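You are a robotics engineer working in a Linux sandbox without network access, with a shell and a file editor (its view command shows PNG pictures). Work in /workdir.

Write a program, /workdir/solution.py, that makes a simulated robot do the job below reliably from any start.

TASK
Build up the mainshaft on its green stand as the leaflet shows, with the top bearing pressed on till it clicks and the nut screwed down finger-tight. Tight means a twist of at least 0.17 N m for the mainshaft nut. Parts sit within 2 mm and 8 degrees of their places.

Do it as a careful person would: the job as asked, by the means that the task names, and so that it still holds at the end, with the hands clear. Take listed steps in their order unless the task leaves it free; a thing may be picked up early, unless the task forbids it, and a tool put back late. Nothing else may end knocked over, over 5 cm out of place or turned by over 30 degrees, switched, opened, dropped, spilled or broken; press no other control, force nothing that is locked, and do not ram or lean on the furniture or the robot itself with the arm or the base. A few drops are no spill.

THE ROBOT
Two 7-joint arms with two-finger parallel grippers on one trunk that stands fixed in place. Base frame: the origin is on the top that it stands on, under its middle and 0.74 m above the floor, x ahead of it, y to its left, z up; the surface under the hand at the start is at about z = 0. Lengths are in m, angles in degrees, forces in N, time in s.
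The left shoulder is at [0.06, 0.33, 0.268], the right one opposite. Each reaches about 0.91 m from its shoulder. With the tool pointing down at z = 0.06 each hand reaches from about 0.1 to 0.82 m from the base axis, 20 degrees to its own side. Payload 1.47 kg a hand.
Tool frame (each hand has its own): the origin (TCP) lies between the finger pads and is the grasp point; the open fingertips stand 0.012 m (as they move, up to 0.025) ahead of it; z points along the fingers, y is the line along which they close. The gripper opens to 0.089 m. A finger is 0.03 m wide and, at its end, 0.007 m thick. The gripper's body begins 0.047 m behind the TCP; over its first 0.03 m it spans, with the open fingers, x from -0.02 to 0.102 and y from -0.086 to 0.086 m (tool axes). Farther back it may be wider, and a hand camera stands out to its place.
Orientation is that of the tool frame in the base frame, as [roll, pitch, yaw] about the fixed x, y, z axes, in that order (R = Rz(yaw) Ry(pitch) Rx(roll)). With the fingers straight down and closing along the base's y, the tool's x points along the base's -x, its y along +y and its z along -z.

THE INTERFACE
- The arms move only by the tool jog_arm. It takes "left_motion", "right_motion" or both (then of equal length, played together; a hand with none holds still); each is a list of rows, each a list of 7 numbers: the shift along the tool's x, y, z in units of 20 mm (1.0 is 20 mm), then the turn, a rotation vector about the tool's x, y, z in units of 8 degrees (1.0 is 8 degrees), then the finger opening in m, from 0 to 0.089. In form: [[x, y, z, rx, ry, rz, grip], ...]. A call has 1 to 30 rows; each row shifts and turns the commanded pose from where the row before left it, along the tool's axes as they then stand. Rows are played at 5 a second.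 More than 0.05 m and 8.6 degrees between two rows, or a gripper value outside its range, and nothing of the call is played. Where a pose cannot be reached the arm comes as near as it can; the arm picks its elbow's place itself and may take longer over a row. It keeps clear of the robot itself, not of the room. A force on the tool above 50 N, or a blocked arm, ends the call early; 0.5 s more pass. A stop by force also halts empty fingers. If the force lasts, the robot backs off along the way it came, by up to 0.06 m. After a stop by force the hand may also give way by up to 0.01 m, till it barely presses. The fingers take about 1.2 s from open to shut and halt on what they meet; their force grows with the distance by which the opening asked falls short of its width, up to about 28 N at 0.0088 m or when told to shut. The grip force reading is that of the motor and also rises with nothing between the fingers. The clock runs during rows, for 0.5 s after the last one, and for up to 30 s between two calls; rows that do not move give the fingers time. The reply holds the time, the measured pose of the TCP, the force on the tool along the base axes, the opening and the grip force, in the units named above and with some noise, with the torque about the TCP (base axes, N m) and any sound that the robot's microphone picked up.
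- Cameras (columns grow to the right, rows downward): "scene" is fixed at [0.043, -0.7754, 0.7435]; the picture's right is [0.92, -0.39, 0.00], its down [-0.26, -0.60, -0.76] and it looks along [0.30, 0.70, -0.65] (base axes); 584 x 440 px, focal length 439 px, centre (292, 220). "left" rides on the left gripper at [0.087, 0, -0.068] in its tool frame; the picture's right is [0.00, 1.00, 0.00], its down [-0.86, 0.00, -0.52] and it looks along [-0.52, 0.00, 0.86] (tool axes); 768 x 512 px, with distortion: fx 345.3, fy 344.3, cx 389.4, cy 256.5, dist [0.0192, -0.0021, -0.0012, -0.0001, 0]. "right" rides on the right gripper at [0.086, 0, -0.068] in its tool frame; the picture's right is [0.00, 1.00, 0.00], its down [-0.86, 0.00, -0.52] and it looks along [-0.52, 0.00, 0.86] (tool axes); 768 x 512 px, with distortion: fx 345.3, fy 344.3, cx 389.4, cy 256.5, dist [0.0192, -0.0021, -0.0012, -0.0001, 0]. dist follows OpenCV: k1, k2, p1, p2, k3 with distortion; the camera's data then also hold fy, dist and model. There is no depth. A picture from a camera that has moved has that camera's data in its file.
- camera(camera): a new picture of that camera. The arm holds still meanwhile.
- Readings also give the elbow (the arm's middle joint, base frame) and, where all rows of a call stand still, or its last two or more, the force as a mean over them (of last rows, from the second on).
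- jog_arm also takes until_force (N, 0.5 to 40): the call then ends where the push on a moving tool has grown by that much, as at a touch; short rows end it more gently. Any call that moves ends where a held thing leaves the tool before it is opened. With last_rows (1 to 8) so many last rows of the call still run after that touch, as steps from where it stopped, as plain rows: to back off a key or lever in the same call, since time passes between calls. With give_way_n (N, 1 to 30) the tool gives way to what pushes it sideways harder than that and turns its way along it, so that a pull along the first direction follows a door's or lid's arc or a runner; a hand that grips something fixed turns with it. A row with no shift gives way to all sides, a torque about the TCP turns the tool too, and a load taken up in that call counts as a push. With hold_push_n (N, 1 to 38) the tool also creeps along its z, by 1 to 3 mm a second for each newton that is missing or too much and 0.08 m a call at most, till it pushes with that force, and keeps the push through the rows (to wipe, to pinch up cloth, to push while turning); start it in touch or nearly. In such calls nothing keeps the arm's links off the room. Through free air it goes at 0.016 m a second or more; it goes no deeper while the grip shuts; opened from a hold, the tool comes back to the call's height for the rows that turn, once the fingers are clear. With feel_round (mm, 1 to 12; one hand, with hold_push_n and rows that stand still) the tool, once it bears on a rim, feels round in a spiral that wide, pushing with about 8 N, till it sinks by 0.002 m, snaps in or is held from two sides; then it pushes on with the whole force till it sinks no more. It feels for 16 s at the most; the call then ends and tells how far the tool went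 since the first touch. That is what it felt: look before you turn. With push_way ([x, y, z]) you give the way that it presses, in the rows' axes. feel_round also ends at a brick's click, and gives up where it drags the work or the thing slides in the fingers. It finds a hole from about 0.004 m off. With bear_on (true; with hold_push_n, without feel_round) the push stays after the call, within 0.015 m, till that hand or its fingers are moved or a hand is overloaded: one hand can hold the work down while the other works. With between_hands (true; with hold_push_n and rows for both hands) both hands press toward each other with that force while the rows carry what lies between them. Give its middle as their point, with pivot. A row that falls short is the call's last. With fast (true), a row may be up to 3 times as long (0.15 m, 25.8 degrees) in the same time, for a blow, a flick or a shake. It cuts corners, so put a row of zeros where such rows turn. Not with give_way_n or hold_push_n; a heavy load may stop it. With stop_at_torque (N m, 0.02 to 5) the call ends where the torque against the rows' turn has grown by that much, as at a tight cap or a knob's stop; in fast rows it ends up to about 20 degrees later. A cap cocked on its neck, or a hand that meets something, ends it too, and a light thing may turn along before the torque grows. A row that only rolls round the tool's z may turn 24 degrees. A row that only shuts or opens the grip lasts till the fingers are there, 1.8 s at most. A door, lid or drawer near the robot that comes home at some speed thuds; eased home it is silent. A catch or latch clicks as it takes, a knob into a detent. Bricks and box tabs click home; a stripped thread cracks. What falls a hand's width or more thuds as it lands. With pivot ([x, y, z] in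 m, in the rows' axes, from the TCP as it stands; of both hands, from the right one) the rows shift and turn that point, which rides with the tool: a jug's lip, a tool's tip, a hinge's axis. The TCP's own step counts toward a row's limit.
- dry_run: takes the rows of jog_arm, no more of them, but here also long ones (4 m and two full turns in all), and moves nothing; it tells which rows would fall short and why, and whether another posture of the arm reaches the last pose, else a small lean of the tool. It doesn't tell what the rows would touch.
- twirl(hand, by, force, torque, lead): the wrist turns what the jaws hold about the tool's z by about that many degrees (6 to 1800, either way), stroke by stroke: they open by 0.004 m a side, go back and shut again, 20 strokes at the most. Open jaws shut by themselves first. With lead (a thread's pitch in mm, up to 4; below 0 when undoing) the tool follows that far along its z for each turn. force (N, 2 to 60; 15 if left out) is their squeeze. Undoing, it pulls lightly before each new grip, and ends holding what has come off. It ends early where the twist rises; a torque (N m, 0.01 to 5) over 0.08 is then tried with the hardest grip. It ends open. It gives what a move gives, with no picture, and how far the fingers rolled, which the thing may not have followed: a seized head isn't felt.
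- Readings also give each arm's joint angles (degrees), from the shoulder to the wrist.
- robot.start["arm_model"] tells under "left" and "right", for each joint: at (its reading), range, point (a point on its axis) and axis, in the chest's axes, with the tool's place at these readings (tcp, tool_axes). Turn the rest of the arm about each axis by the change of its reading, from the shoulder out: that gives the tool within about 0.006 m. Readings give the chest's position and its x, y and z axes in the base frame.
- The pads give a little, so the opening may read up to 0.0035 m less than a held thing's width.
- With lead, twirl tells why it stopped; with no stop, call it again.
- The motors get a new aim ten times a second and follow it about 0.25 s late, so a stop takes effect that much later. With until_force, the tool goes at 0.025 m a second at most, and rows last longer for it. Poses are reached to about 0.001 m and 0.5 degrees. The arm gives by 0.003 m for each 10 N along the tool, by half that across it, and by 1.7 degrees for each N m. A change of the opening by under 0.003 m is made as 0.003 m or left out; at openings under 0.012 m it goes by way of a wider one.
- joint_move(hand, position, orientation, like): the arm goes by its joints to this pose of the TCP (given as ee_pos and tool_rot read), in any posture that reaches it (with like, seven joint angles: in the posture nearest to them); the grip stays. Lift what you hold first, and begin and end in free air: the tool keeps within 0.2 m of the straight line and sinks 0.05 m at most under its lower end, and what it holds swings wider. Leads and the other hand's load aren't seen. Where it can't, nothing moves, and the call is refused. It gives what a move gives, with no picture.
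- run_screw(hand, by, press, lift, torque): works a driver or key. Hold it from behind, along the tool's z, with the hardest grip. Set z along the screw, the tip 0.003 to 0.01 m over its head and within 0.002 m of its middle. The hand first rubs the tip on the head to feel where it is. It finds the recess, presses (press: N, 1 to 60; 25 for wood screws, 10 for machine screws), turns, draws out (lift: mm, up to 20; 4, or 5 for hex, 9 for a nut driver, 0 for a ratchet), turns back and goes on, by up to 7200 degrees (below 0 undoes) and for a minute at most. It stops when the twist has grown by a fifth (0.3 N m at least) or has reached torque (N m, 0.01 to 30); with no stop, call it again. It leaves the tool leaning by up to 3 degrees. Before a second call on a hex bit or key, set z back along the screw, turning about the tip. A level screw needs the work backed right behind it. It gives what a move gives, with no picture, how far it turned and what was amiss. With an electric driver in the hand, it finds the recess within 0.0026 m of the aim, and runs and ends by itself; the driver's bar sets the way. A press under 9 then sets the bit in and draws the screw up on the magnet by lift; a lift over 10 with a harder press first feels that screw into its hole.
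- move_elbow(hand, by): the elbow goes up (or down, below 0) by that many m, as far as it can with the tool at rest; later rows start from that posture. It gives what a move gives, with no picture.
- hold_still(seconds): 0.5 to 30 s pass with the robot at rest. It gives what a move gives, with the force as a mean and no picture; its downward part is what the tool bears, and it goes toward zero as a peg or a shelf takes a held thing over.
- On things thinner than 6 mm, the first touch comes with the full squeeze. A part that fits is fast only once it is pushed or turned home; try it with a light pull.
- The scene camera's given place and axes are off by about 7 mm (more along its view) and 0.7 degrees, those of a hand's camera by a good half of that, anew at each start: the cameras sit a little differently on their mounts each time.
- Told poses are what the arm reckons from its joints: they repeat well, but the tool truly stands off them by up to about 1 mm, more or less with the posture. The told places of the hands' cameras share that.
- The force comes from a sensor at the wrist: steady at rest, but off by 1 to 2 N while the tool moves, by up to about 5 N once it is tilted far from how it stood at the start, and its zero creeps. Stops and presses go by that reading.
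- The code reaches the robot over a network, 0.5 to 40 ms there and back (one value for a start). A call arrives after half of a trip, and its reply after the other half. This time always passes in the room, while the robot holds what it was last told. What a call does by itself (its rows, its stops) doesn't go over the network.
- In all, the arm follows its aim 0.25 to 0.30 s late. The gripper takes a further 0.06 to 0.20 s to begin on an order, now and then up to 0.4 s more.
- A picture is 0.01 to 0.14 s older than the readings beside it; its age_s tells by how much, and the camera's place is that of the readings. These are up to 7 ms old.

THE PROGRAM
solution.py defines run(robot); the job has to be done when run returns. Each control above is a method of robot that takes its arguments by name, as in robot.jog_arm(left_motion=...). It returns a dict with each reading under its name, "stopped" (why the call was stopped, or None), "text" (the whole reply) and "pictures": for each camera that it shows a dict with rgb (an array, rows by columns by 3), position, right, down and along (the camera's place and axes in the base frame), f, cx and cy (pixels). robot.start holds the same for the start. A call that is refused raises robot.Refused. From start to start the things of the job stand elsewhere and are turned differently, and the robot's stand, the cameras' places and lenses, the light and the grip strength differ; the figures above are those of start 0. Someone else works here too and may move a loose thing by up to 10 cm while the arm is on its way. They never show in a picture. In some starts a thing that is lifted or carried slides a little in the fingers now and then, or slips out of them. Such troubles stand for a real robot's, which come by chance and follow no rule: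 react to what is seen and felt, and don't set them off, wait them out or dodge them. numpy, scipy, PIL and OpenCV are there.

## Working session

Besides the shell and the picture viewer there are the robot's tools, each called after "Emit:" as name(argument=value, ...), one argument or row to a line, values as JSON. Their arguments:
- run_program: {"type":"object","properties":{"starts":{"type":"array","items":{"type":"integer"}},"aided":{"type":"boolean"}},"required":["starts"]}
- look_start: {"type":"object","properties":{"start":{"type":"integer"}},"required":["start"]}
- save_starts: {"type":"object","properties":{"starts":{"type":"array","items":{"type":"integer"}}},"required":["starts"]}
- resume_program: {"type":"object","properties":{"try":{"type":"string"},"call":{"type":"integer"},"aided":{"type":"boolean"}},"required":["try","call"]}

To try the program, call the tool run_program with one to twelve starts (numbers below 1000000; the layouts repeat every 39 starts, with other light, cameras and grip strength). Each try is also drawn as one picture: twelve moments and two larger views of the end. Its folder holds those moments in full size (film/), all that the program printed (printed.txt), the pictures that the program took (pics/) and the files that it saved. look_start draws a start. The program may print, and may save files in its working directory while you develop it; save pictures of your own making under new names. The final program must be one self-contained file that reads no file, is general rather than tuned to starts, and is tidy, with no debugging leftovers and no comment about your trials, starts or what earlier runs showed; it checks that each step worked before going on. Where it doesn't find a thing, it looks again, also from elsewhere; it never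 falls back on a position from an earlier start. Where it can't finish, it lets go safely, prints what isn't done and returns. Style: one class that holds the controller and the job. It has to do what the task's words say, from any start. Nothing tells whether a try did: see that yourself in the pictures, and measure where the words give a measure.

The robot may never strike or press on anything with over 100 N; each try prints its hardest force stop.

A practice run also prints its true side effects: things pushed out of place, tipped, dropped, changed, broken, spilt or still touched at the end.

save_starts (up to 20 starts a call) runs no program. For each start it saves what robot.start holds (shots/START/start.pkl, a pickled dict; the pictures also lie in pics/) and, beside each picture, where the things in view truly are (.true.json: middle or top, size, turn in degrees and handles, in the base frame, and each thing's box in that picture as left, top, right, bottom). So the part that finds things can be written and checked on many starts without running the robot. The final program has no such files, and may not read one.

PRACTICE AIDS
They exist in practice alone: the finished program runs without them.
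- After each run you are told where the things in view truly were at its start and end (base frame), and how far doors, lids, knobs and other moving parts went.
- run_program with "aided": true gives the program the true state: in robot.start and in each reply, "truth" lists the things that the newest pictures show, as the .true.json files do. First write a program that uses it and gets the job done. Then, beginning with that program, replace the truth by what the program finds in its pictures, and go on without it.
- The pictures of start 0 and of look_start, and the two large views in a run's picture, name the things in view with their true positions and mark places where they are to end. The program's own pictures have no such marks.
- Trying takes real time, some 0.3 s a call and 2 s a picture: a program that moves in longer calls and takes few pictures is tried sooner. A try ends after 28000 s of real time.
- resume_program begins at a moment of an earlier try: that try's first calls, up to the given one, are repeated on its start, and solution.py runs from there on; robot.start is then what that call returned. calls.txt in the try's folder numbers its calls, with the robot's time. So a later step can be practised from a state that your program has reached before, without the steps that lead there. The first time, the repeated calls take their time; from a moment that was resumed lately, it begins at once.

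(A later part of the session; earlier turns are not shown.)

```bash
cd /workdir; cat src/c2_calib* ; cat src/c4_find*
```

```text
    def bench_grid(self, step, height):
        """A level grid over the part of the bench on which the parts may lie."""
        x, y = self.stand
        return self.grid((-0.06, y - 0.52), (x + 0.35, y + 0.54), step, height)

    def bench_grey(self, views):
        """The colour that the grey bench has in these pictures."""
        points = self.bench_grid(0.01, 0).reshape(-1, 3)
        colours = np.vstack([self.sample(view.rgb, self.project(view, points))[self.shows(view, points)]
                             for view in views]) + 8.0
        warmth = colours[:, 0] / colours[:, 2]
        return np.median(colours[warmth < np.percentile(warmth, 45)], axis=0)

    def tint(self, view, colours):
        """Colours beside the bench's: the logarithms of red and of blue over green, and of the brightness."""
        mix = np.array([[1, 0, 1 / 3], [-1, -1, 1 / 3], [0, 1, 1 / 3]])
        return np.log((colours + 8.0) / self.arms[view.hand].grey) @ mix

    def common_marks(self, views):
        """Marks on the bench that show in two pictures: both indices, and the pixels in each."""
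        points, flats, marks = self.bench_grid(0.001, 0.004), [], []
        for view in views:
            flat, seen = self.from_above(view, np.log(view.rgb.mean(axis=2, dtype=np.float32) + 12), points)
            fine = cv2.GaussianBlur(flat, (0, 0), 1.2) - cv2.GaussianBlur(flat, (0, 0), 6)
            seen &= self.unit(view.eye - points)[..., 2] > 0.6
            flats.append(((128 + 127 * np.tanh(fine / 0.15)).astype(np.uint8),
                          cv2.erode(seen.astype(np.uint8), np.ones((25, 25), np.uint8), borderValue=0)))
        for i, j in zip(*np.triu_indices(len(views), 1)):
            (a, in_a), (b, in_b) = flats[i], flats[j]
            here = cv2.goodFeaturesToTrack(a, 150, 0.002, 14, mask=in_a & in_b, blockSize=9)
            if here is None:
                continue
            there = cv2.calcOpticalFlowPyrLK(a, b, here, None, winSize=(21, 21), maxLevel=2)[0]
            window = np.mgrid[-9:10:2, -9:10:2].reshape(2, -1).T
            patches = [self.sample(image.astype(np.float32), at + window) for image, at in ((a, here), (b, there))]
            alike = np.prod([self.unit(p - p.mean(axis=1, keepdims=True)) for p in patches], axis=0).sum(axis=1)
            good = (alike > 0.85) & (np.linalg.norm(there - here, axis=2)[:, 0] < 25)
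            pixels = [self.project(views[k], points[0, 0] + 0.001 * np.c_[at[good, 0, ::-1], np.zeros(good.sum())])
                      for k, at in ((i, here), (j, there))]
            marks += [(i, j, *pair) for pair in np.hstack(pixels)]
        return np.array(marks).reshape(-1, 6)

    def calibrate(self, hand, views, exact):
        """Finds how the camera sits on its mount: the rays to a mark must meet, most of them on the bench.

        The first views, as many as exact tells, differ by a turn of the wrist alone and count most.
        """
        marks = self.common_marks(views)
        index = marks[:, :2].astype(int).T
        local = [self.rays(views[0], marks[:, 2:4]), self.rays(views[0], marks[:, 4:6])]
        weight = np.where((index < exact).all(axis=0), 1 / 0.0002, 1 / 0.0008)

        def meeting(mount):
            eyes, axes = map(np.array, zip(*(self.mounted(view, mount) for view in views)))
            a, b = (np.einsum("ni,nij->nj", rays, axes[k]) for rays, k in zip(local, index))
            across, base = np.cross(a, b), eyes[index[1]] - eyes[index[0]]
            length = (np.cross(base, b) * across).sum(axis=1) / (across * across).sum(axis=1)
            gap = (base * self.unit(across)).sum(axis=1)
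            return gap, eyes[index[0], 2] + length * a[:, 2], np.linalg.norm(across, axis=1)

        def errors(mount, level):
            gap, height, spread = meeting(mount)
            return np.r_[gap * weight, level * (height - ground) * spread / 0.0008, mount / MOUNT_DOUBT]

        mount, ground = np.zeros(6), 0.0
        mount = least_squares(errors, mount, args=(0,), loss="soft_l1", x_scale=0.001).x
        heights = meeting(mount)[1]
        counts = ndimage.gaussian_filter1d(np.histogram(heights, np.arange(-0.02, 0.0301, 0.0005))[0].astype(float), 2)
        level = -0.01975 + 0.0005 * np.argmax(np.sqrt(counts[:-18] * counts[18:]))
        ground = BOARD * (heights > level + BOARD / 2)
        on_ground = np.abs(heights - level - ground) < 0.003
        mount = least_squares(errors, mount, args=(on_ground,), loss="soft_l1", x_scale=0.001).x
        mount = least_squares(errors, mount, args=(on_ground,), loss="cauchy", x_scale=0.001).x
        self.dbg = (meeting(mount), weight, on_ground, level, ground)  # DEBUG
        self.arms[hand].mount, self.arms[hand].grey = mount, self.bench_grey(views)
        for view in views:
            view.eye, view.axes = self.mounted(view, mount)

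    # ------------------------------------------------------------- finding things

    def mosaic(self, views, points, measure):
        """What the measure gives for the pictures as they lie on a grid, averaged; and how well each cell is seen."""
        total, weights = 0.0, 0.0
        for view in views:
            flat, seen = self.from_above(view, view.rgb, points)
            weight = seen * np.maximum(self.unit(view.eye - points)[..., 2] - 0.55, 0) ** 2
            if weight.any():
                total, weights = total + weight * measure(view, flat, seen), weights + weight
        return total / (weights + np.full(points.shape[:2], 0.01)), weights

    def find_boards(self):
        def wood(view, flat, _):
            return np.linalg.norm(self.tint(view, cv2.blur(flat, (2, 2)))[..., :2] - WOOD, axis=2) < 0.13

        points = self.bench_grid(0.002, BOARD)
        mask = cv2.morphologyEx((self.mosaic(self.views, points, wood)[0] > 0.5).astype(np.uint8),
                                cv2.MORPH_OPEN, np.ones((7, 7)))
        self.boards = []
        for outline in cv2.findContours(mask, cv2.RETR_EXTERNAL, cv2.CHAIN_APPROX_SIMPLE)[0]:
            (column, row), sides, angle = cv2.minAreaRect(outline)
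            if min(sides) > 80:
                self.boards.append(Record(centre=points[0, 0, :2] + 0.002 * np.array([row, column]), yaw=-angle,
                                          half=0.001 * (np.array(sides[::-1]) + 1)))

    def round_places(self, points):
        """The places on the grid round which the pictures show circular edges, and how clearly; the best first."""
        x, y = np.meshgrid(*[np.arange(-16.0, 17)] * 2)
        square = np.maximum(x * x + y * y, 1)
        rings = [np.exp(-(np.sqrt(square) - radius) ** 2) for radius in np.arange(4, 16, 1.25)]

        def roundness(view, flat, seen):
            field = self.edge_field(flat, faint=0.06) * seen[..., None]
            along, across = cv2.split(field)
            answers = [cv2.filter2D(along, -1, ring * (x * x - y * y) / square / ring.sum())
                       + cv2.filter2D(across, -1, ring * 2 * x * y / square / ring.sum()) for ring in rings]
            return cv2.dilate(np.linalg.norm(np.maximum(answers, 0), axis=0), np.ones((3, 3)))

        return self.peaks(points, cv2.GaussianBlur(self.mosaic(self.views, points, roundness)[0], (0, 0), 1.5))

    def changed_places(self):
        """The places where something shows that was not there at the first look, and how clearly; the best first."""
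        def detail(_, flat, seen):
            shade, seen = np.log(flat.mean(axis=2, dtype=np.float32) + 12), seen.astype(np.float32)
            around = cv2.GaussianBlur(shade * seen, (0, 0), 7) / (cv2.GaussianBlur(seen, (0, 0), 7) + 1e-4)
            return cv2.GaussianBlur(shade, (0, 0), 1) - around

        if self.first_look is None:
            return []
        points, window = self.bench_grid(0.002, 0), np.ones((3, 3))
        points[..., 2] = self.ground_height(points, 0)
        before, seen_before = self.mosaic(self.first_look.views, points, detail)
        now, seen = self.mosaic(self.views, points, detail)
        change = np.maximum(np.maximum(now - cv2.dilate(before, window), cv2.erode(before, window) - now), 0)
        change = 10 * np.minimum(cv2.GaussianBlur(change * (np.minimum(seen, seen_before) > 0.02), (0, 0), 4),
                                 cv2.GaussianBlur(np.abs(now), (0, 0), 4))
        return self.peaks(points, change * np.where(self.astray(points), 0.2, 1))

    def peaks(self, points, votes):
        """The places off the shaft and the robot at which the votes peak, with these votes; the best first."""
        peaks = ((votes == cv2.dilate(votes, np.ones((11, 11)))) & (votes > 0.15) & (self.body_distance(points) > 0.002)
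                 & (np.linalg.norm(points[..., :2] - self.stand, axis=-1) > 0.036))
        return sorted(zip(points[peaks], votes[peaks]), key=lambda pair: -pair[1])

    def astray(self, points):
        """How far astray the points are: 1 by the bench's other work or at the leaflets' foot, 2 beyond it."""
        ahead, aside = np.moveaxis(points[..., :2] - self.stand, -1, 0)
        busy = (np.abs(aside) > 0.46) | ((ahead > 0.21) & (np.abs(aside) < 0.25)) | ((ahead > -0.06) & (aside > 0.35))
        return np.where(ahead > 0.25, 2, busy)

    def miscolour(self, part, patches):
        """How far the colour of the part's top is from that of its kind; a glint may have paled it."""
        radius, height, red, blue, darkest, brightest = FACES[part.kind]
        around = np.radians(np.arange(0, 360, 15))[:, None]
        ring = (part.centre + (height / 1000 - KINDS[part.kind].height / 2) * part.axis
                + radius / 1000 * (np.cos(around) * part.mark + np.sin(around) * np.cross(part.axis, part.mark)))
        if self.lies(part):
            ring, darkest, brightest = part.centre + 0.2 * (ring - ring.mean(axis=0)), -3, 1
        tints = np.array([np.median(self.tint(p.view, self.sample(p.view.rgb, self.project(p.view, ring))), axis=0)
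                          for p in patches])
        paled = np.linspace(0, 1.15, 24)
        allowed = self.lies(part) | (paled >= np.interp(tints[:, 2:], (-0.1, 0.5), (0.65, 0)))
        off = np.linalg.norm(tints[:, None, :2] - paled[:, None] * (red, blue), axis=2) + 9 * ~allowed
        glint = 0.7 if len(patches) < 3 else 0
        return (max(np.median(off.min(axis=1)) - 0.08, 0) + 0.5 * max(darkest - np.median(tints[:, 2]), 0)
                + 0.5 * max(tints[:, 2].min() - brightest - glint, 0))

    def foot(self, part):
        """The part's lowest point."""
        kind, axis = KINDS[part.kind], part.axis * (1 if part.axis[2] > 0 else -1)
        return part.centre - (kind.height * axis + kind.width * self.unit(UP - axis[2] * axis)) / 2

    def supports(self, part):
        """How far the part would rise to rest on what is surely under it, on a slab nearby, and on a pedestal."""
        foot = self.foot(part)
        return np.array([self.ground_height(np.array([foot, part.centre]), -0.006).min(),
                         self.ground_height(part.centre[None])[0], BOARD + PEDESTAL * self.thin(part)]) - foot[2]

    def judged(self, part, patches):
        """The part with its score lessened where its colour or its height over the ground is amiss."""
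        sunk, rise, _ = self.supports(part)
        afloat = max(-rise - PEDESTAL * self.thin(part) - 0.004, sunk - 0.005, 0)
        part.raw = part.score, self.miscolour(part, patches), afloat  # DEBUG
        part.score = part.score - 40 * afloat - self.miscolour(part, patches)
        return part

    def guesses(self, views, place, kinds):
        """The likeliest fits of parts of these kinds that stand or lean at the place."""
        patches = self.best_patches(views, place, 0.042, 5)
        ground, found = self.ground_height(place[None])[0], []
        for name in kinds if patches else ():
            kind = KINDS[name]
            middle = np.r_[place[:2], ground + kind.height / 2 + 0.007 * (kind.height < 0.008)]
            part = Record(kind=name, centre=middle, axis=UP, mark=AHEAD)
            part = self.fit(part, patches[:3], (0.003, 0.003, 0.002, 0.12, 0.12, 0.3), rounds=4, tries=120)
            found.append(self.judged(part, patches))
        return [self.refit(part, patches, ((0.002, 0.002, 0.1), (0.003, 0.003, 0.25)))
                for part in sorted(found, key=lambda part: -part.score)[:4] if part.score > 0.2]

    def fallen_guesses(self, views, place, kinds):
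        """The likeliest fits of parts of these kinds that lean or lie on their side at the place."""
        patches, found = self.best_patches(views, np.r_[place[:2], place[2] + 0.015], 0.042, 5), []
        for name in kinds if len(patches) > 1 else ():
            for lean, doubt, step in ((20, 0.15, 60), (45, 0.15, 45), (90, 0.03, 30))[:2 + (name not in TOPPLING)]:
                starts = []
                for yaw in range(0, 360, step):
                    level = self.turn(UP, yaw)
                    part = Record(kind=name, centre=place, axis=self.turn(level[:, 1], lean) @ UP, mark=level[:, 1])
                    part.centre = place + (place - self.foot(part)) * UP
                    spread = (0.007, 0.007, 0.001 + doubt / 50, 0.4 if lean == 90 else 0.2, doubt, 0.2)
                    starts.append(self.fit(part, patches[:3], spread, about=level, rounds=4, tries=300))
                starts.sort(key=lambda part: -part.score)
                found += [self.refit(part, patches, ((0.003, 0.003, 0.1),)) for part in starts[:len(starts) // 4]]
        return found

    def refit(self, part, patches, doubts):
        """The best of several fits, one for each doubt about the part's place and height (m) and lean (radians).

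        A part that seems to lean is also tried level, which is the likelier where the ground is even.
        """
        fits = [self.fit(part, patches, (shift, shift, rise, lean, lean, 0.25), about=self.axes_of(part))
                for shift, rise, lean in doubts]
        best = max((self.judged(fit, patches) for fit in fits),
                   key=lambda fit: fit.score - 15 * abs(fit.centre[2] - part.centre[2]))
        if not 7 < self.angle(best.axis, UP) < 35:
            return best
        level = Record(**{**vars(best), "axis": UP, "mark": self.unit(best.mark * (1, 1, 0))})
        level = self.judged(self.fit(level, patches, (0.003, 0.003, 0.002, 0.01, 0.01, 0.25)), patches)
        reach = KINDS[part.kind].width / 2
        even = self.ground_height(best.centre[None], reach) == self.ground_height(best.centre[None], -reach)
        return level if level.score > best.score - 0.08 * even[0] else best

    def fixture(self, part):
        """How well a fit is explained by what was there at the first look: a pedestal, or the same edges."""
        if self.first_look is None:
            return 0.0
        for old in self.first_look.parts:
            if np.linalg.norm((old.centre - part.centre)[:2]) < 0.008:
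                return 0.25 * self.thin(old)
        patches = self.best_patches(self.first_look.views, part.centre, 0.042, 4)
        return np.clip(self.agreement(part, patches, np.zeros((1, 6)), 1)[0][0], 0, 0.35)

    def merit(self, part, votes, known):
        """How likely a fit is a real part: more so where one is known to be, less so where none was."""
        refuted = sum(kind == part.kind and np.linalg.norm(place - part.centre) < 0.02 for kind, place in self.refuted)
        odd = ((part.kind in UPTURNED.values()) + int(0.2 < abs(part.axis[2]) < 0.87)
               + int(self.lies(part) and self.thin(part)))
        again = any(old.kind == part.kind and np.linalg.norm(old.centre - part.centre) < 0.008 for old in known)
        doubt = -0.1 if again else 0.25 * bool(self.astray(part.centre)) + self.fixture(part)
        return part.score + 0.5 * min(votes, 0.7) - doubt - 0.15 * (odd + refuted)

    def find_parts(self):
        """Finds the parts that are still needed in the pictures of the bench."""
        most = len(self.needed) + 8 + 3 * self.mishaps
        searches = [(self.guesses, self.round_places(self.bench_grid(0.002, 0.022))[:most])] * 3
        searches.append((self.fallen_guesses, self.changed_places()[:most]))
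        known, guesses, self.parts = [part for part in self.parts if part.score > 0.5], [], []
        for turn, (guess, places) in enumerate(searches):
            sure = [part for part in self.parts if part.score > 0.62 - 0.12 * (part.kind == "hub")]
            kinds = [name for name in dict.fromkeys(self.needed) if self.lacks(name, sure)]
            likely = [part for part in self.parts if part.score > 0.55]
            kinds += [UPTURNED[name] for name in UPTURNED if turn >= 2 and self.lacks(name, likely)]
            for place, votes in places:
                if self.stands_apart(place, sure):
                    guesses += [(self.merit(part, votes, known), part) for part in guess(self.views, place, kinds)
                                if part.score > 0.2 + 0.17 * self.astray(part.centre)]
            self.parts = []
            for merit, part in sorted(guesses, key=lambda pair: -pair[0]):
                if (merit > 0.45 and self.body_distance(part.centre) > 0 and self.stands_apart(part.centre, self.parts)
                        and self.lacks(self.upright(part.kind), self.parts)):
                    self.parts.append(part)
        self.dbg = guesses  # DEBUG
        for part in self.parts:
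            self.set_level(part)
        if self.first_look is None:
            self.first_look = Record(views=self.views, parts=[Record(**vars(part)) for part in self.parts])

    @staticmethod
    def upright(name):
        return name.split()[0]

    def lacks(self, name, parts):
        """Whether more parts of this kind are needed than these."""
        return sum(self.upright(part.kind) == name for part in parts) < self.needed.count(name)

    @staticmethod
    def lies(part):
        """Whether the part lies on its side."""
        return abs(part.axis[2]) < 0.5

    @staticmethod
    def thin(part):
        return KINDS[part.kind].height < 0.008

    @staticmethod
    def stands_apart(place, parts):
        return all(np.linalg.norm((place - part.centre)[:2]) > KINDS[part.kind].width / 2 + 0.005 for part in parts)

    def set_level(self, part, eye=None):
        """Takes a part that hardly leans as level, and any part as resting on the ground or pedestal just under it."""
        if self.angle(part.axis, UP) < 7:
            part.axis, part.mark = UP, self.unit(part.mark * (1, 1, 0))
        errors, ray = self.supports(part), UP if eye is None else eye - part.centre
        error = errors[np.argmin(np.abs(errors))]
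        if abs(error) < 0.0035 or errors[0] > 0:
            part.centre = part.centre + error * ray / ray[2]

    def find_clutter(self):
        """Marks what else stands on the bench, and the bare places on which a part can be put down."""
        def strange(view, flat, _):
            tint = self.tint(view, flat)
            rough = cv2.blur(np.abs(tint[..., 2] - cv2.blur(tint[..., 2], (3, 3))), (3, 3))
            return (np.linalg.norm(tint[..., :2] - on_board[..., None] * WOOD, axis=2) > 0.12) | (rough > 0.06)

        points = self.bench_grid(0.004, 0.012)
        on_board = self.ground_height(points) > 0
        odd, weights = self.mosaic(self.views, points, strange)
        known = np.minimum(self.room_distance(points), self.post_distance(points, self.part_posts()))
        edges = cv2.morphologyEx(on_board.astype(np.uint8), cv2.MORPH_GRADIENT, np.ones((9, 9))) > 0
        on_plate = (np.abs(points[..., :2] - self.stand) < 0.06).all(axis=-1)
        other = ndimage.binary_opening((odd > 0.6) & (known > 0.015) & ~edges & ~on_plate, np.ones((2, 2)))
        spots = points[::2, ::2][other[::2, ::2]]
        self.clutter = np.c_[spots[:, :2], np.tile((0.005, 0.085), (len(spots), 1))]
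        room = 0.004 * ndimage.distance_transform_edt(np.pad((odd < 0.4) & (weights > 0.05) & ~edges & ~on_plate, 1))
        self.bare = points[::6, ::6][room[1:-1:6, 1:-1:6] > 0.042]
        self.dbg = odd, other, room[1:-1, 1:-1] > 0.042  # DEBUG

    def locate_shaft(self, hand, views):
        """Finds the shaft's tip as this arm reckons it, in its pictures from all sides."""
        tip = Record(kind="tip", centre=np.r_[self.stand, SHAFT_TOP - 0.01], axis=UP, mark=AHEAD)
        patches = [self.patch(Record(**{**vars(view), "blockers": NOTHING}), tip.centre, 0.035) for view in views]
        fits = [self.fit(tip, patches, (0.006, 0.006, 0.0007, 1e-4, 1e-4, 1e-4), tries=300) for _ in range(4)]
        tip = max(fits, key=lambda fit: fit.score)
        print("tip", hand, (tip.centre * 1000).round(1), [round(f.score, 2) for f in fits])  # DEBUG
        if tip.score < 0.33:
            self.arms[hand].grey = None
            if not any(arm.over_shaft for arm in self.arms.values()):
                self.refuted.append(("tip", tip.centre))
                self.stand = None
            raise RuntimeError("the shaft's tip was not found")
        self.arms[hand].shaft = self.arms[hand].tip = self.stand = tip.centre[:2]
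        self.arms[hand].over_shaft = True

    def survey(self):
        """Looks the bench over with both hands; a hand that does so for the first time also checks its camera."""
        if self.stand is None:
            self.find_stand()
        height, self.views = self.random.uniform(0.24, 0.3) if self.views else 0.3, []
        cells = self.bench_grid(0.03, 0.015)[2:-1 if self.mishaps > 1 else -3, 1:-1].reshape(-1, 3)
        for hand, arm in sorted(self.arms.items(), key=lambda item: self.parked(item[0])):
            self.park(HANDS[hand == "left"])
            circle = self.circle_shaft(hand) if arm.grey is None else []
            views = circle + self.look_over(hand, cells[cells[:, 1] * arm.side < 0.04], height, 8)
            if arm.grey is None and len(views) > 2:
                self.calibrate(hand, views, len(circle))
                if circle:
                    self.locate_shaft(hand, circle)
            self.views += views if arm.grey is not None else []
        self.look_closer()
        self.study()
        self.surveyed = True

    def look_closer(self):
        """Takes more pictures of those changed places that only one or two pictures show."""
        for hand in sorted(HANDS, key=self.parked):
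            places = [place for place, _ in self.changed_places()[:len(self.needed) + 6]
                      if len(self.best_patches(self.views, place, 0.042, 3)) < 3]
            if places and self.arms[hand].grey is not None:
                self.park(HANDS[hand == "left"])
                self.views += self.look_over(hand, np.array(places), 0.25, 4, 0.015)

    def study(self):
        self.find_boards()
        self.find_parts()
        self.find_clutter()

    def sight(self, hand, part, doubts):
        """Takes a close picture of a part and sets its pose right; a view along its axis doesn't tell its lean."""
        patch = self.patch(self.picture(hand), part.centre, 0.055)
        lean = 0.01 if abs(self.unit(patch.view.eye - part.centre) @ part.axis) > 0.92 else 0.3
        fit = self.refit(part, [patch], [(doubt, doubt / 2.5, min(60 * doubt, lean)) for doubt in doubts])
        self.report_fit("sight", fit, patch)  # DEBUG
        if fit.score < 0.42 - 0.08 * (part.kind == "hub" or self.angle(part.axis, UP) > 7):
            self.refuted.append((part.kind, part.centre))
            raise RuntimeError(f"the {KINDS[part.kind].name} is not where it was seen")
        self.set_level(fit, patch.view.eye)
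        vars(part).update(vars(fit))

    def measure_held(self, hand):
        """Finds how the held part sits between the fingers; the farther it is to have slid, the better it must fit."""
        held, (place, axes) = self.arms[hand].held, self.pose(hand)
        part = Record(kind=held.kind, centre=place + axes @ held.centre, axis=axes @ held.axis, mark=axes @ held.mark)
        view = self.picture(hand)
        view.blockers = NOTHING
        patches = [self.patch(view, part.centre, 0.045)]
        near, *far = [self.fit(part, patches, (shift, 0.0004, shift, 0.008, lean, 0.02), axes, axes)
                      for shift, lean in ((0.001, 0.03), (0.003, 0.1), (0.006, 0.2), (0.006, 0.2), (0.008, 0.4))]
        ray = self.unit(near.centre - view.eye)
        near.centre = near.centre + 0.5 * ray * (ray @ (part.centre - near.centre))
        fit = max([near] + far, key=lambda fit: fit.score + 0.06 * (fit is near)
                  - 40 * max(np.linalg.norm(fit.centre - part.centre) - 0.008, 0))
        self.report_fit("held" + " FAR" * (fit is not near), fit, patches[0])  # DEBUG
        if fit.score < 0.3:
            raise RuntimeError(f"the {KINDS[held.kind].name} does not sit well in the fingers")
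        held.centre, held.mark = axes.T @ (fit.centre - place) * (1, 0, 1), axes.T @ fit.mark
        held.axis = self.unit(axes.T @ fit.axis * (1, abs(axes[:, 1] @ fit.axis) > 0.06, 1))

    def shaft_views(self):
        """Two pictures of the shaft from different sides."""
        hand = min((hand for hand in HANDS if self.arms[hand].over_shaft), key=self.parked)
        arm, views = self.arms[hand], []
        self.park(HANDS[hand == "left"])
        wrist = np.clip(self.joints(hand)[6], -150, 150) + self.random.uniform(-10, 10)
        for angle in wrist - np.sign(wrist) * np.array([0, 130, 65]):
            if len(views) < 2 and self.travel(hand, np.r_[arm.watch[:6], angle]):
                views.append(self.picture(hand))
        if not views:
            raise RuntimeError("the shaft cannot be looked at")
        heights = np.arange(0.06, SHAFT_TOP - 0.005, 0.004)
        for view in views:
            view.blockers = np.array([(*arm.tip, z) for z in heights]), np.where(heights < SPLINE_TOP, 0.012, 0.0075)
        return views

    def has_landed(self, name, seat):
        """Whether a part is on the shaft that was not there after the last step, seen from the same postures."""
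        hand, changes = self.last_look[0].hand, []
        around = np.radians(np.arange(0, 360, 10))
        ring = self.arms[hand].tip + FACES[name][0] / 1000 * np.c_[np.cos(around), np.sin(around)]
        heights = np.arange(seat, SHAFT_TOP + 0.002, 0.003) + FACES[name][1] / 1000
        rings = np.array([np.c_[ring, np.full(len(ring), height)] for height in heights])
        self.park(HANDS[hand == "left"])
        for old in self.last_look:
            if self.travel(hand, old.posture):
                then, now = (np.log(self.sample(cv2.blur(view.rgb, (5, 5)), self.project(view, rings)) + 12.0)
                             - np.log(np.median(view.rgb) + 12) for view in (old, self.picture(hand)))
                changes.append(np.percentile(np.abs(now - then).max(axis=2), 65, axis=1))
        if not changes:
            raise RuntimeError("the shaft cannot be looked at")
        print("change", name, np.min(changes, axis=0).max().round(3), np.max(changes, axis=1).round(3).tolist())  # DEBUG
        return bool(np.min(changes, axis=0).max() > 0.18)

    def poses_on_shaft(self, name, seat, tip):
        """The poses that a part may have on the shaft, each with the doubt about its place and its lean.

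        It may be on its seat or stuck above it; a thin ring that has fallen may also hang hooked on the tip.
        """
        kind, bore = KINDS[name], SHAPES[name][0][0][0] / 1000
        starts = [(seat, 0.0006, 0.03)] + [(z, 0.001, 0.06) for z in np.arange(seat + 0.004, SHAFT_TOP + 0.004, 0.007)]
        starts += [(seat + rise, bore / 2 - 0.006, 0.25) for rise in np.arange(0.003, 0.032, 0.002) if bore > 0.014]
        for underside, shift, lean in starts:
            part = Record(kind=name, centre=np.r_[tip, underside + kind.height / 2], axis=UP, mark=AHEAD)
            yield part, (shift, shift, 0.003, lean, lean, 0.3)
        for yaw in range(0, 360, 30) if self.mishaps and self.thin(part) else ():
            axes = self.turn(UP, yaw) @ self.turn(LEFT, 68)
            centre = np.r_[tip, SHAFT_TOP] + 0.002 * self.turn(UP, yaw)[:, 0] + axes @ (bore, 0, kind.height / 2)
            yield Record(kind=name, centre=centre, axis=axes[:, 2], mark=axes[:, 0]), (0.0015,) * 3 + (0.15,) * 3

    def find_on_shaft(self, name, seat):
        """The part of this kind as it is seen on the shaft."""
        kind, views, fits = KINDS[name], self.shaft_views(), []
        tip = self.arms[views[0].hand].tip
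        for part, spread in self.poses_on_shaft(name, seat, tip):
            patches = [self.patch(view, part.centre, 0.045) for view in views]
            fit = self.fit(part, patches, spread, rounds=7, tries=100 + round(600 * spread[3]))
            fit.score -= self.miscolour(fit, patches) + 100 * max(seat + kind.height / 2 - 0.003 - fit.centre[2], 0)
            fit.aside, fit.views = fit.centre[:2] - tip, views
            fits.append(fit)
        self.dbg = fits  # DEBUG
        best = max(fits, key=lambda fit: fit.score + 0.04 * (fit is fits[0]))
        for view in views: self.report_fit("on shaft %.1f %.1f/%.2f" % (1000 * (best.centre[2] - kind.height / 2 - seat), 1000 * np.linalg.norm(best.aside), fits[0].score), best, self.patch(view, best.centre, 0.04))  # DEBUG
        return best

    def sits(self, part, height):
        """Whether a part on the shaft is level and centred, with its underside no higher than this.

        The edges of black parts show less clearly, so that more is allowed for them.
        """
        errors = (part.centre[2] - KINDS[part.kind].height / 2 - height, np.linalg.norm(part.aside),
                  self.angle(part.axis, UP))
        return (np.divide(errors, (0.0028, 0.0025, 7)) < (1.7 if part.kind in BLACK else 1)).all()
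```

```bash
cd /workdir; cat src/e_job.py
```

```text
    # ------------------------------------------------------------ handling parts

    def way_in(self, plan):
        """The posture at which a plan is entered: its start, or one farther back where that is close by the stand."""
        hand, backs = plan.hand, plan.back + np.arange(0, 0.16, 0.03)
        places, axes = plan.place + backs[:, None] * plan.way, np.tile(plan.axes, (len(backs), 1, 1))
        balls, radii = self.hand_balls(hand, places, axes, self.arms[hand].opening)
        room = np.minimum((self.post_distance(balls, self.stand_posts()) - radii).min(axis=1), 0.02)
        q, valid = self.solve(hand, places, axes, np.tile(plan.hover, (len(backs), 1)))
        best = np.argmax(room - np.cumsum(~valid | (self.clearance(hand, q, plan.opening) < 0.003)))
        return q[best] if best else plan.hover

    def go_to(self, plans, purpose):
        """Takes a hand to the start of the first of these plans that works, and returns that plan."""
        tried = []
        for plan in plans:
            hand = plan.hand
            if len(tried) < 12 and all(old.hand != hand or np.abs(plan.hover - old.hover).max() > 25
                                       or abs(plan.axes[2, 0] - old.axes[2, 0]) > 0.1 for old in tried):
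                tried.append(plan)
                other, entry = HANDS[hand == "left"], self.way_in(plan)
                there = (self.arms[other].held is not None or self.park(other)) and self.travel(hand, entry)
                self.arms[hand].way_out = None
                self.check_hold(hand)
                if there and self.can_follow(hand, self.rows(hand, plan.place, plan.axes, plan.opening, 0.01)):
                    self.arms[hand].way_out = self.arms[hand].aim
                    if entry is not plan.hover:
                        print("far entry", entry.round())  # DEBUG
                        opening = plan.opening if self.arms[hand].held is None else None
                        self.move(hand, opening=opening)
                        self.move(hand, plan.place + plan.back * plan.way, plan.axes, stride=0.02)
                    return plan
                print("no way", there, hand, plan.hover.round())  # DEBUG
        raise RuntimeError(f"no way was found to {purpose}")

    def withdraw(self, hand):
        """Takes the hand straight back to where it came in from."""
        arm = self.arms[hand]
        if arm.way_out is not None:
            self.move(hand, arm.way_out[0], stride=0.025)
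            arm.way_out = None

    def holds(self, hand):
        """Whether the fingers are shut on something as wide as the held part."""
        width = KINDS[self.arms[hand].held.kind].width
        return self.state[hand + "_grasp_force"] > 10 and abs(self.state[hand + "_gripper_width"] - width) < 0.0045

    def check_hold(self, hand):
        held = self.arms[hand].held
        if held is not None and not self.holds(hand):
            raise RuntimeError(f"the {KINDS[held.kind].name} slipped out of the fingers")

    def let_go(self, hand, spare=0.012):
        arm = self.arms[hand]
        self.move(hand, opening=KINDS[arm.held.kind].width + spare)
        arm.held = None

    def approach(self, plan, part):
        """Closes in on a part under the camera's eye; returns the grasp, or None where the plan no longer fits."""
        kind = KINDS[part.kind]
        for back, doubts in ((0.035, (0.002, 0.004, 0.006, 0.009, 0.009)), (0.012, (0.001, 0.002, 0.004))):
            before = part.centre
            self.sight(plan.hand, part, doubts)
            pose = self.grasp_pose(part, plan.yaw, plan.pitch, plan.spare)
            if (pose is None or np.linalg.norm(part.centre - before) > 1.2 * doubts[-1] + 0.001
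                    or np.linalg.norm(pose.place - plan.place) > 0.008 or np.abs(pose.axes - plan.axes).max() > 0.15):
                return None
            above = pose.place + (back + kind.height - kind.hold) * plan.way
            if not self.move(plan.hand, above, pose.axes, plan.opening, stride=0.025, until_force=8):
                return None
        return pose

    def close_on(self, hand, part, pose):
        """Feels its way down round the part and shuts the fingers; tells whether they hold it."""
        kind, arm = KINDS[part.kind], self.arms[hand]
        growth = self.tip_reach(kind.width) - self.tip_reach(arm.opening)
        flat = self.thin(part) and self.supports(part)[1] > -0.003
        if not self.move(hand, pose.place - flat * (growth + 0.004) * UP, stride=0.01, until_force=5):
            self.report("touch %.1f" % (1000 * (arm.aim[0][2] - pose.place[2])), hand)  # DEBUG
            if self.pose(hand)[0][2] > pose.place[2] + 0.004:
                return False
            self.move(hand, arm.aim[0] + (growth + 0.0005) * UP)
        self.move(hand, opening=kind.width - 0.012)
        place, axes = self.pose(hand)
        axis = self.unit(axes.T @ part.axis * (1, 0, 1))
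        flipped = axis[2] > 0.36 * axis[0]
        arm.held = Record(kind=UPTURNED.get(part.kind, part.kind) if flipped else part.kind,
                          centre=axes.T @ (part.centre - place) * (1, 0, 1),
                          axis=-axis if flipped else axis, mark=axes.T @ part.mark)
        self.report("closed", hand)  # DEBUG
        return self.holds(hand)

    def take(self, part):
        """Picks a part up from the bench; returns the hand that holds it."""
        name, missed = KINDS[part.kind].name, []
        for _ in range(5):
            plans = self.grasp_plans(part) or self.make_room(part)
            plans.sort(key=lambda plan: plan.cost + sum(abs(plan.axes[:, 1] @ way) > 0.95 for way in missed))
            plan = self.go_to(plans, "the " + name)
            hand, arm = plan.hand, self.arms[plan.hand]
            print("plan", hand, plan.yaw, plan.pitch, plan.spare, round(plan.cost, 2), plan.hover.round())  # DEBUG
            pose = self.approach(plan, part)
            missed += [plan.axes[:, 1]] if pose or self.state["stopped"] else []
            if (pose and self.close_on(hand, part, pose)
                    and self.move(hand, arm.aim[0] + 0.02 * plan.way, stride=0.01) and self.holds(hand)):
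                self.parts = [other for other in self.parts if other is not part]
                self.withdraw(hand)
                self.check_hold(hand)
                return hand
            if arm.held is not None:
                print(f"The grip on the {name} did not hold.")
                self.move(hand, pose.place, stride=0.01, until_force=3)
                self.let_go(hand, plan.spare)
            self.withdraw(hand)
        self.refuted.append((part.kind, part.centre))
        raise RuntimeError(f"the {name} could not be picked up")

    def make_room(self, part):
        """Moves a part's nearest neighbours away till the fingers can get at it; returns the ways to take it."""
        def gap(other):
            widths = KINDS[part.kind].width + KINDS[other.kind].width
            return np.linalg.norm((other.centre - part.centre)[:2]) - widths / 2

        for other in sorted(self.parts, key=gap):
            if other is not part and gap(other) < 0.03 and self.grasp_plans(other):
                self.put_down(self.take(other))
                if plans := self.grasp_plans(part):
                    return plans
        self.refuted.append((part.kind, part.centre))
        return []

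    def put_down(self, hand):
        """Stands the held part on a bare place from which it can be taken to the shaft."""
        arm, held = self.arms[hand], self.arms[hand].held
        kind = KINDS[held.kind]
        pitch = np.degrees(np.arctan2(-held.axis[0], -held.axis[2]))
        spots = self.bare[self.post_distance(self.bare, self.part_posts()) > 0.035]
        detour = (np.linalg.norm((spots - arm.aim[0])[:, :2], axis=1)
                  + 2 * np.abs(np.linalg.norm(spots[:, :2] - self.stand, axis=1) - 0.2))
        for spot in spots[np.argsort(detour)]:
            part = Record(kind=held.kind, centre=np.r_[spot[:2], self.ground_height(spot[None])[0] + kind.height / 2],
                          axis=UP, mark=AHEAD, score=1.0)
            poses = [Record(place=part.centre + 0.008 * UP - axes @ held.centre, axes=axes, cost=0.0)
                     for axes in (self.down(yaw, np.clip(pitch, -60, 22)) for yaw in range(0, 360, 20))]
            self.free_ahead = 0.0
            plans = self.reach_plans(hand, poses, kind.width + 0.012, wrists=(0, -70, 70), way=UP)
            if plans and plans[0].cost < 1.5 and any(plan.pitch == 0 and plan.cost < 1.2
                                                     for plan in self.grasp_plans(part)
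                                                     if self.arms[plan.hand].over_shaft):
                break
        else:
            raise RuntimeError(f"there is no room to put the {kind.name} down")
        plan = self.go_to(plans, f"put the {kind.name} down")
        self.move(hand, plan.place + 0.015 * UP, plan.axes, stride=0.02)
        self.move(hand, plan.place - 0.014 * UP, stride=0.002, until_force=3)
        self.report("put down pitch %.0f" % pitch, hand)  # DEBUG
        self.move(hand, arm.aim[0] + 0.001 * UP)
        flat = arm.aim[1] @ (0, 1, 0)
        part.mark = self.unit(np.cross(flat, UP))
        self.let_go(hand)
        self.withdraw(hand)
        self.parts.append(part)

    def turn_over(self, giver):
        """Passes the held part to the other hand, which takes it crosswise from its other side; returns that hand."""
        taker, held = HANDS[giver == "left"], self.arms[giver].held
        name, way = self.upright(held.kind), self.arms[taker].side * LEFT
        kind, lay, middle = KINDS[name], self.swing(UP, way), np.array([0.3, 0.0, 0.42])
        search = dict(swivels=(0, -30, 30), wrists=(-90, 90))
        poses = [Record(place=middle + lay @ pose.place, axes=lay @ pose.axes, cost=0.0)
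                 for pose in self.level_poses(held, np.zeros(3), range(0, 360, 30))]
        offer = self.go_to(self.reach_plans(giver, poses, kind.width, back=0.0, way=way, **search),
                           f"turn the {kind.name} over")
        across, spare = np.cross(way, offer.axes[:, 1]), 0.026
        place = middle + (kind.height / 2 - kind.hold - self.tip_reach(kind.width)) * way
        poses = [Record(place=place, axes=np.c_[np.cross(y, way), y, way], cost=0.0) for y in (across, -across)]
        plan = self.go_to(self.reach_plans(taker, poses, WIDE, back=0.13, way=-way, **search),
                          f"take the {kind.name} over")
        self.check_hold(giver)
        self.move(taker, place - 0.04 * way, opening=kind.width + spare)
        self.move(taker, place, stride=0.01, until_force=5)
        self.report("at handover", taker)  # DEBUG
        self.move(taker, opening=kind.width - 0.012)
        self.report("handed", taker)  # DEBUG
        self.arms[taker].held = Record(kind=name, centre=plan.axes.T @ (middle - self.pose(taker)[0]) * (1, 0, 1),
                                       axis=-UP, mark=LEFT)
        if not self.holds(taker):
            self.let_go(taker, spare)
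            self.withdraw(taker)
            raise RuntimeError(f"the {kind.name} could not be turned over")
        self.let_go(giver, spare)
        self.withdraw(taker)
        self.check_hold(taker)
        return taker

    # ------------------------------------------------------------ work at the shaft

    def on_shaft(self, hand, underside, axes=None):
        """Where the TCP stands when the held part is on the shaft with its underside at this height."""
        arm = self.arms[hand]
        axes = arm.aim[1] if axes is None else axes
        return np.r_[arm.shaft, underside + KINDS[arm.held.kind].height / 2] - axes @ arm.held.centre

    def underside(self, hand):
        """The height of the held part's underside."""
        place, axes = self.pose(hand)
        held = self.arms[hand].held
        return (place + axes @ held.centre)[2] - KINDS[held.kind].height / 2

    @staticmethod
    def deepest(held, seat):
        """The lowest height to which the palm and the box behind it let a held part's underside go down the shaft."""
        lean, slope = -held.axis[0], -held.axis[2]
        (palm_x, _, palm_z), (box_x, _, box_z) = held.centre - [(-0.02, 0, -PALM), BOX_BALLS[0][:3]]
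        if palm_z * lean - palm_x * slope < 0.016:
            room = min((palm_z - 0.008 * abs(lean)) / slope - 0.004, 0.07)
        elif box_z * lean - box_x * slope < 0.035:
            room = box_z * slope + box_x * lean - 0.015
        else:
            room = SHAFT_TOP
        return max(seat - 0.002, SHAFT_TOP - room - KINDS[held.kind].height / 2)

    def hang_over_shaft(self, hand, seat):
        """Brings the held part over the shaft, level and centred; tells whether its hold allows that."""
        arm, held = self.arms[hand], self.arms[hand].held
        for _ in range(3):
            low = self.deepest(held, seat) + KINDS[held.kind].height / 2
            plans = self.shaft_plans(hand, held, low) if arm.over_shaft and -0.92 < held.axis[0] < 0.53 else []
            if not plans:
                return False
            self.go_to(plans, "the shaft")
            centre, axis = held.centre, held.axis
            self.measure_held(hand)
            if np.linalg.norm(held.centre - centre) < 0.005 and self.angle(held.axis, axis) < 5:
                break
        axes = self.swing(arm.aim[1] @ held.axis, UP) @ arm.aim[1]
        self.move_exactly(hand, self.on_shaft(hand, SHAFT_TOP + 0.004, axes), axes)
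        self.check_hold(hand)
        return True

    def centre_by_touch(self, hand):
        """Touches the shaft's thread with four sides of the held part's bore, and takes the middle."""
        arm, held = self.arms[hand], self.arms[hand].held
        play = min(ring[0] for ring in SHAPES[held.kind][0]) / 1000 - 0.008 - 0.0015 * (held.kind in SPLINED)
        if play < 0.002:
            return True
        if not self.move(hand, self.on_shaft(hand, 0.191), stride=0.005, until_force=4):
            return False
        across = arm.aim[1][:, 1]
        for way in (np.cross(across, UP), across):
            middle, touches = self.on_shaft(hand, 0.191), []
            for side in (way, -way):
                self.move(hand, middle + max(play - 0.003, 0) * side, stride=0.01)
                if self.move(hand, middle + (play + 0.005) * side, stride=0.0008, until_force=2.5):
                    return False
                self.check_hold(hand)
                touches.append((self.pose(hand)[0] - middle) @ way)
                self.report("gauge %.2f" % (touches[-1] * 1000), hand)  # DEBUG
            print("    GAUGE %s %s shift %.2f play %.2f/%.2f" % (held.kind, hand, 500 * sum(touches), 500 * (touches[0] - touches[1]), play * 1000))  # DEBUG
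            arm.shaft = arm.shaft + 0.4 * np.mean(touches) * way[:2]
            held.centre = held.centre - 0.6 * np.mean(touches) * (arm.aim[1].T @ way)
        self.move(hand, self.on_shaft(hand, 0.191), stride=0.01)
        return True

    def lower(self, hand, seat):
        """Lowers the held part as far as the palm allows, or till it touches; tells whether it is past all steps."""
        held = self.arms[hand].held
        deepest = self.deepest(held, seat)
        self.move(hand, self.on_shaft(hand, deepest), stride=0.0025, until_force=4)
        self.report(f"lower {deepest*1000:.1f} -> {self.underside(hand)*1000:.1f}", hand)  # DEBUG
        self.check_hold(hand)
        if deepest < 0.12:
            return self.underside(hand) < max(seat + 0.0045, deepest + 0.0015)
        slack = 0.009 if held.kind == "washer" else 0.004
        return self.underside(hand) < max(CATCHES.get(held.kind, seat), SPLINE_TOP - 0.012) + slack

    def mesh_splines(self, hand, seat):
        """Feels at three angles how deep the part sinks on the pointed splines, and turns it to the gaps."""
        first, heights, gap = self.arms[hand].aim[1], [self.underside(hand)], 0.0
        for attempt, twist in enumerate((20, -20, 0, 3, -3)):
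            if attempt == 2:
                gap = np.degrees(np.angle(-np.array(heights) @ np.exp(2j * np.pi * np.array([0, 1, -1]) / 3))) / 6
            self.move(hand, self.on_shaft(hand, SPLINE_TOP + 0.004))
            axes = self.turn(UP, gap + twist) @ first
            self.move_exactly(hand, self.on_shaft(hand, SPLINE_TOP + 0.004, axes), axes)
            if self.lower(hand, seat):
                return True
            heights.append(self.underside(hand))
        return False

    def feel_in(self, hand, seat):
        """Lets the held part feel for the shaft's middle where it has caught on a step."""
        arm, height = self.arms[hand], self.underside(hand)
        self.push(hand, 4, 3, feel_round=3, push_way=(arm.aim[1].T @ -UP).tolist())
        self.report(f"felt -> {self.underside(hand)*1000:.1f}", hand)  # DEBUG
        self.check_hold(hand)
        if self.underside(hand) < height - 0.002:
            arm.held.centre += arm.aim[1].T @ ((self.on_shaft(hand, 0) - arm.aim[0]) * (1, 1, 0))
        return self.lower(hand, seat)

    def lead_down(self, hand, seat):
        """Leads the held part from over the shaft past its steps; tells whether it got there."""
        name, self.sounds = self.arms[hand].held.kind, ""
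        if not self.centre_by_touch(hand):
            return False
        if seat <= SPLINE_TOP:
            self.move_exactly(hand, self.on_shaft(hand, 0.19 if name == "bearing" else SPLINE_TOP + 0.003))
        self.peek(hand)  # DEBUG
        through = self.lower(hand, seat)
        for _ in range(2):
            if not through and name in SPLINED and self.underside(hand) < SPLINE_TOP + 0.005:
                through = self.mesh_splines(hand, seat)
            if not through:
                through = self.feel_in(hand, seat)
        if through and SHAPES[name][0][0][0] > 15:
            self.move_exactly(hand, self.on_shaft(hand, self.underside(hand)))
            self.peek(hand)  # DEBUG
        return through

    def slip_on(self, hand, seat):
        """Slips the held part onto the shaft, or else puts it down for a better hold."""
        if self.arms[hand].held.kind in UPTURNED.values():
            hand = self.turn_over(hand)
        for _ in range(3):
            if not self.hang_over_shaft(hand, seat):
                break
            if self.lead_down(hand, seat):
                self.on_the_shaft = True
                self.let_go(hand)
                self.withdraw(hand)
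                return
            self.withdraw(hand)
        self.put_down(hand)

    def hand_at_shaft(self, opening):
        """Brings an empty hand over the shaft with its fingers straight down, and returns it."""
        hands = sorted((hand for hand in HANDS if self.arms[hand].over_shaft), key=self.parked)
        plan = self.go_to([plan for hand in hands for plan in self.shaft_plans(hand, EMPTY, 0.185)[:20]], "the shaft")
        self.move_exactly(plan.hand, np.r_[self.arms[plan.hand].shaft, SHAFT_TOP + 0.035], plan.axes)
        self.move(plan.hand, opening=opening)
        return plan.hand

    def take_off(self, part):
        """Takes hold of a part that has stuck on the shaft and lifts it off; returns the hand, or None.

        Deep down the hand has to lean, so that the palm passes the shaft; it can then lead the part to its seat.
        """
        kind, done = KINDS[part.kind], STEPS[:len(STEPS) - len(self.needed)]
        floor = max([STEPS[0][1]] + [seat + top / 1000 for name, seat in done for _, outer, _, top in SHAPES[name][0]
                                     if outer / 1000 > kind.width / 2 - 0.0015])
        depth = min(kind.height / 2 + 0.003, 0.007)
        corner = np.r_[part.centre[:2], max(part.centre[2] - depth, floor + 0.0015)]
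        opening, poses = min(kind.width + 0.026, WIDE), []
        for yaw in range(0, 360, 15):
            for pitch in (0, 41, 47, 53, 59, 65):
                axes = self.down(yaw, pitch)
                lean = self.angle(part.axis, -axes[:, 2])
                if lean < 64:
                    inset = max(pitch - 50, 0) / 6000
                    place = corner - axes @ (0.014 * (pitch > 0), 0, self.tip_reach(kind.width) - inset)
                    cost = (pitch > 0) * (0.5 + max(lean - 48, 3 * (48 - lean)) / 20) + 6 * abs(axes[:, 1] @ part.axis)
                    poses.append(Record(place=place, axes=axes, cost=cost))
        back = SHAFT_TOP + 0.03 - part.centre[2] + kind.height / 2
        plans = [plan for hand in HANDS if self.arms[hand].over_shaft
                 for plan in self.reach_plans(hand, poses, opening, part, (0, -30, 30), (0, -70, 70), back, way=UP)]
        plan = self.go_to(sorted(plans, key=lambda plan: plan.cost), f"the {kind.name} on the shaft")
        hand, arm = plan.hand, self.arms[plan.hand]
        print("take off", hand, (plan.axes.T @ part.axis).round(2), plan.axes[2, 0].round(2), round(plan.cost, 2), plan.hover.round())  # DEBUG
        self.move(hand, opening=opening)
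        if (self.close_on(hand, part, plan)
                and self.move(hand, arm.way_out[0], stride=0.005, until_force=12) and self.holds(hand)):
            self.on_the_shaft = False
            return hand
        if arm.held is not None:
            self.let_go(hand)
        self.withdraw(hand)
        return None

    def press_bearing(self):
        """Presses the bearing with both fingertips; tells whether it has clicked home."""
        hand = self.hand_at_shaft(0.023)
        arm = self.arms[hand]
        top = CATCHES["bearing"] + KINDS["bearing"].height + self.tip_reach(arm.opening)
        self.move(hand, np.r_[arm.shaft, top - 0.008], stride=0.005, until_force=5)
        self.report("on bearing", hand)  # DEBUG
        on_bearing = self.pose(hand)[0][2] < top + 0.004
        for force in (26, 33):
            if on_bearing and "snap" not in self.sounds:
                self.push(hand, force, 15)
                self.report("pressed", hand)  # DEBUG
        for _ in range(2):
            self.move(hand, arm.aim[0] + 0.008 * UP)
        self.withdraw(hand)
        return "snap" in self.sounds

    def tighten_nut(self, nut):
        """Screws the nut down; tells whether it has come tight."""
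        kind = KINDS["nut"]
        hand = self.hand_at_shaft(kind.width + 0.014)
        arm = self.arms[hand]
        height = np.clip(nut.centre[2] - kind.height / 2, STEPS[-1][1], CATCHES["nut"]) + kind.hold
        self.move(hand, np.r_[arm.shaft, height + self.tip_reach(kind.width)], stride=0.01, until_force=5)
        tight = False
        for _ in range(5):
            self.note(self.robot.twirl(hand=hand, by=1080, lead=NUT_PITCH, torque=NUT_TORQUE, force=20))
            self.report("twirl", hand)  # DEBUG
            tight = "torque" in (self.state["stopped"] or "")
            arm.aim = self.pose(hand)
            self.move(hand, opening=kind.width + 0.014)
            axes = self.chain(hand, np.r_[self.joints(hand)[:6], 0])[3][0]
            if tight or not self.move(hand, np.r_[arm.shaft, arm.aim[0][2]], self.swing(axes[:, 2], -UP) @ axes):
                break
        self.withdraw(hand)
        return tight

    def see_home(self, name, seat):
        """Makes sure that the part on the shaft has got to its seat; else takes it off and tries anew.

        A bearing that slides down to its seat but will not click there is upside down.
        """
        part = self.find_on_shaft(name, seat)
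        if part.score < 0.42 - 0.08 * (name == "hub") and not self.has_landed(name, seat):
            self.on_the_shaft = False
            raise RuntimeError(f"the {KINDS[name].name} is not on the shaft")
        seated = home = self.sits(part, CATCHES.get(name, seat))
        if seated and name in CATCHES:
            home = self.press_bearing() if name == "bearing" else self.tighten_nut(part)
            part = self.find_on_shaft(name, seat)
            if home and not self.sits(part, seat):
                raise RuntimeError(f"the {KINDS[name].name} is not down on its seat")
        if home:
            self.last_look = part.views
            return True
        print(f"The {KINDS[name].name} does not sit right and is taken off again.")
        hand = self.take_off(part)
        if hand is not None:
            self.slip_on(self.turn_over(hand) if seated and name == "bearing" else hand, seat)
        return False

    # ------------------------------------------------------------------- the job

    def fetch(self, name):
        """Picks up a part of this kind; returns the hand that holds it."""
        found = [part for part in self.parts if self.upright(part.kind) == name]
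        if not found:
            raise RuntimeError(f"the {KINDS[name].name} was not found")
        return self.take(max(found, key=lambda part: part.score))

    def clear_stand(self):
        """Moves away parts that lie so near the shaft that the stack would hang over them."""
        for part in list(self.parts):
            if np.linalg.norm(part.centre[:2] - self.stand) < 0.075:
                self.put_down(self.take(part))

    def do_step(self, name, seat):
        """Does one step of the leaflet, taking it up again where an earlier attempt broke off."""
        if self.on_the_shaft is None:
            self.on_the_shaft = self.has_landed(name, seat)
        if not self.surveyed and not self.on_the_shaft:
            self.survey()
        if not self.stack_top and not self.on_the_shaft:
            self.last_look = self.shaft_views()
            self.clear_stand()
        for _ in range(6):
            if not self.on_the_shaft:
                self.slip_on(self.fetch(name), seat)
            if self.on_the_shaft and self.see_home(name, seat):
                self.stack_top, self.on_the_shaft = max(self.stack_top, seat + KINDS[name].height), False
                self.needed.remove(name)
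                return
        raise RuntimeError(f"the {KINDS[name].name} does not go onto its seat")

    def recover(self):
        """Frees both hands safely after a mishap."""
        for hand, arm in self.arms.items():
            arm.aim = self.pose(hand)
            if arm.held is not None:
                aside = np.linalg.norm(arm.aim[0][:2] - self.stand)
                if self.holds(hand) and (aside > 0.03 or self.underside(hand) > SHAFT_TOP - 0.003):
                    self.withdraw(hand)
                    with suppress(*self.failures):
                        self.put_down(hand)
            if arm.held is not None:
                if np.linalg.norm(self.pose(hand)[0][:2] - self.stand) < 0.06:
                    self.on_the_shaft = None
                elif self.holds(hand):
                    arm.way_out = arm.aim
                    self.move(hand, arm.aim[0] * (1, 1, 0), stride=0.01, until_force=3)
                self.let_go(hand)
            self.withdraw(hand)
        self.surveyed = False

    def build(self):
        """Goes through the leaflet's steps and folds the arms away."""
        while self.needed and self.mishaps < 7:
            name, seat = STEPS[-len(self.needed)]
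            print("==", name, self.state["time"])  # DEBUG
            try:
                self.do_step(name, seat)
                self.mishaps = 0
            except self.failures as why:
                if not isinstance(why, RuntimeError): print(__import__("traceback").format_exc())  # DEBUG
                print(f"Mishap: {why}.")
                self.mishaps += 1
                self.recover()
        for hand in HANDS:
            self.park(hand)
        if self.needed:
            print("Not done: " + ", ".join(KINDS[name].name for name in self.needed) + ".")
        else:
            print("The mainshaft is built up, with the bearing pressed home and the nut tight.")


def run(robot):
    MainshaftBuilder(robot).build()
```

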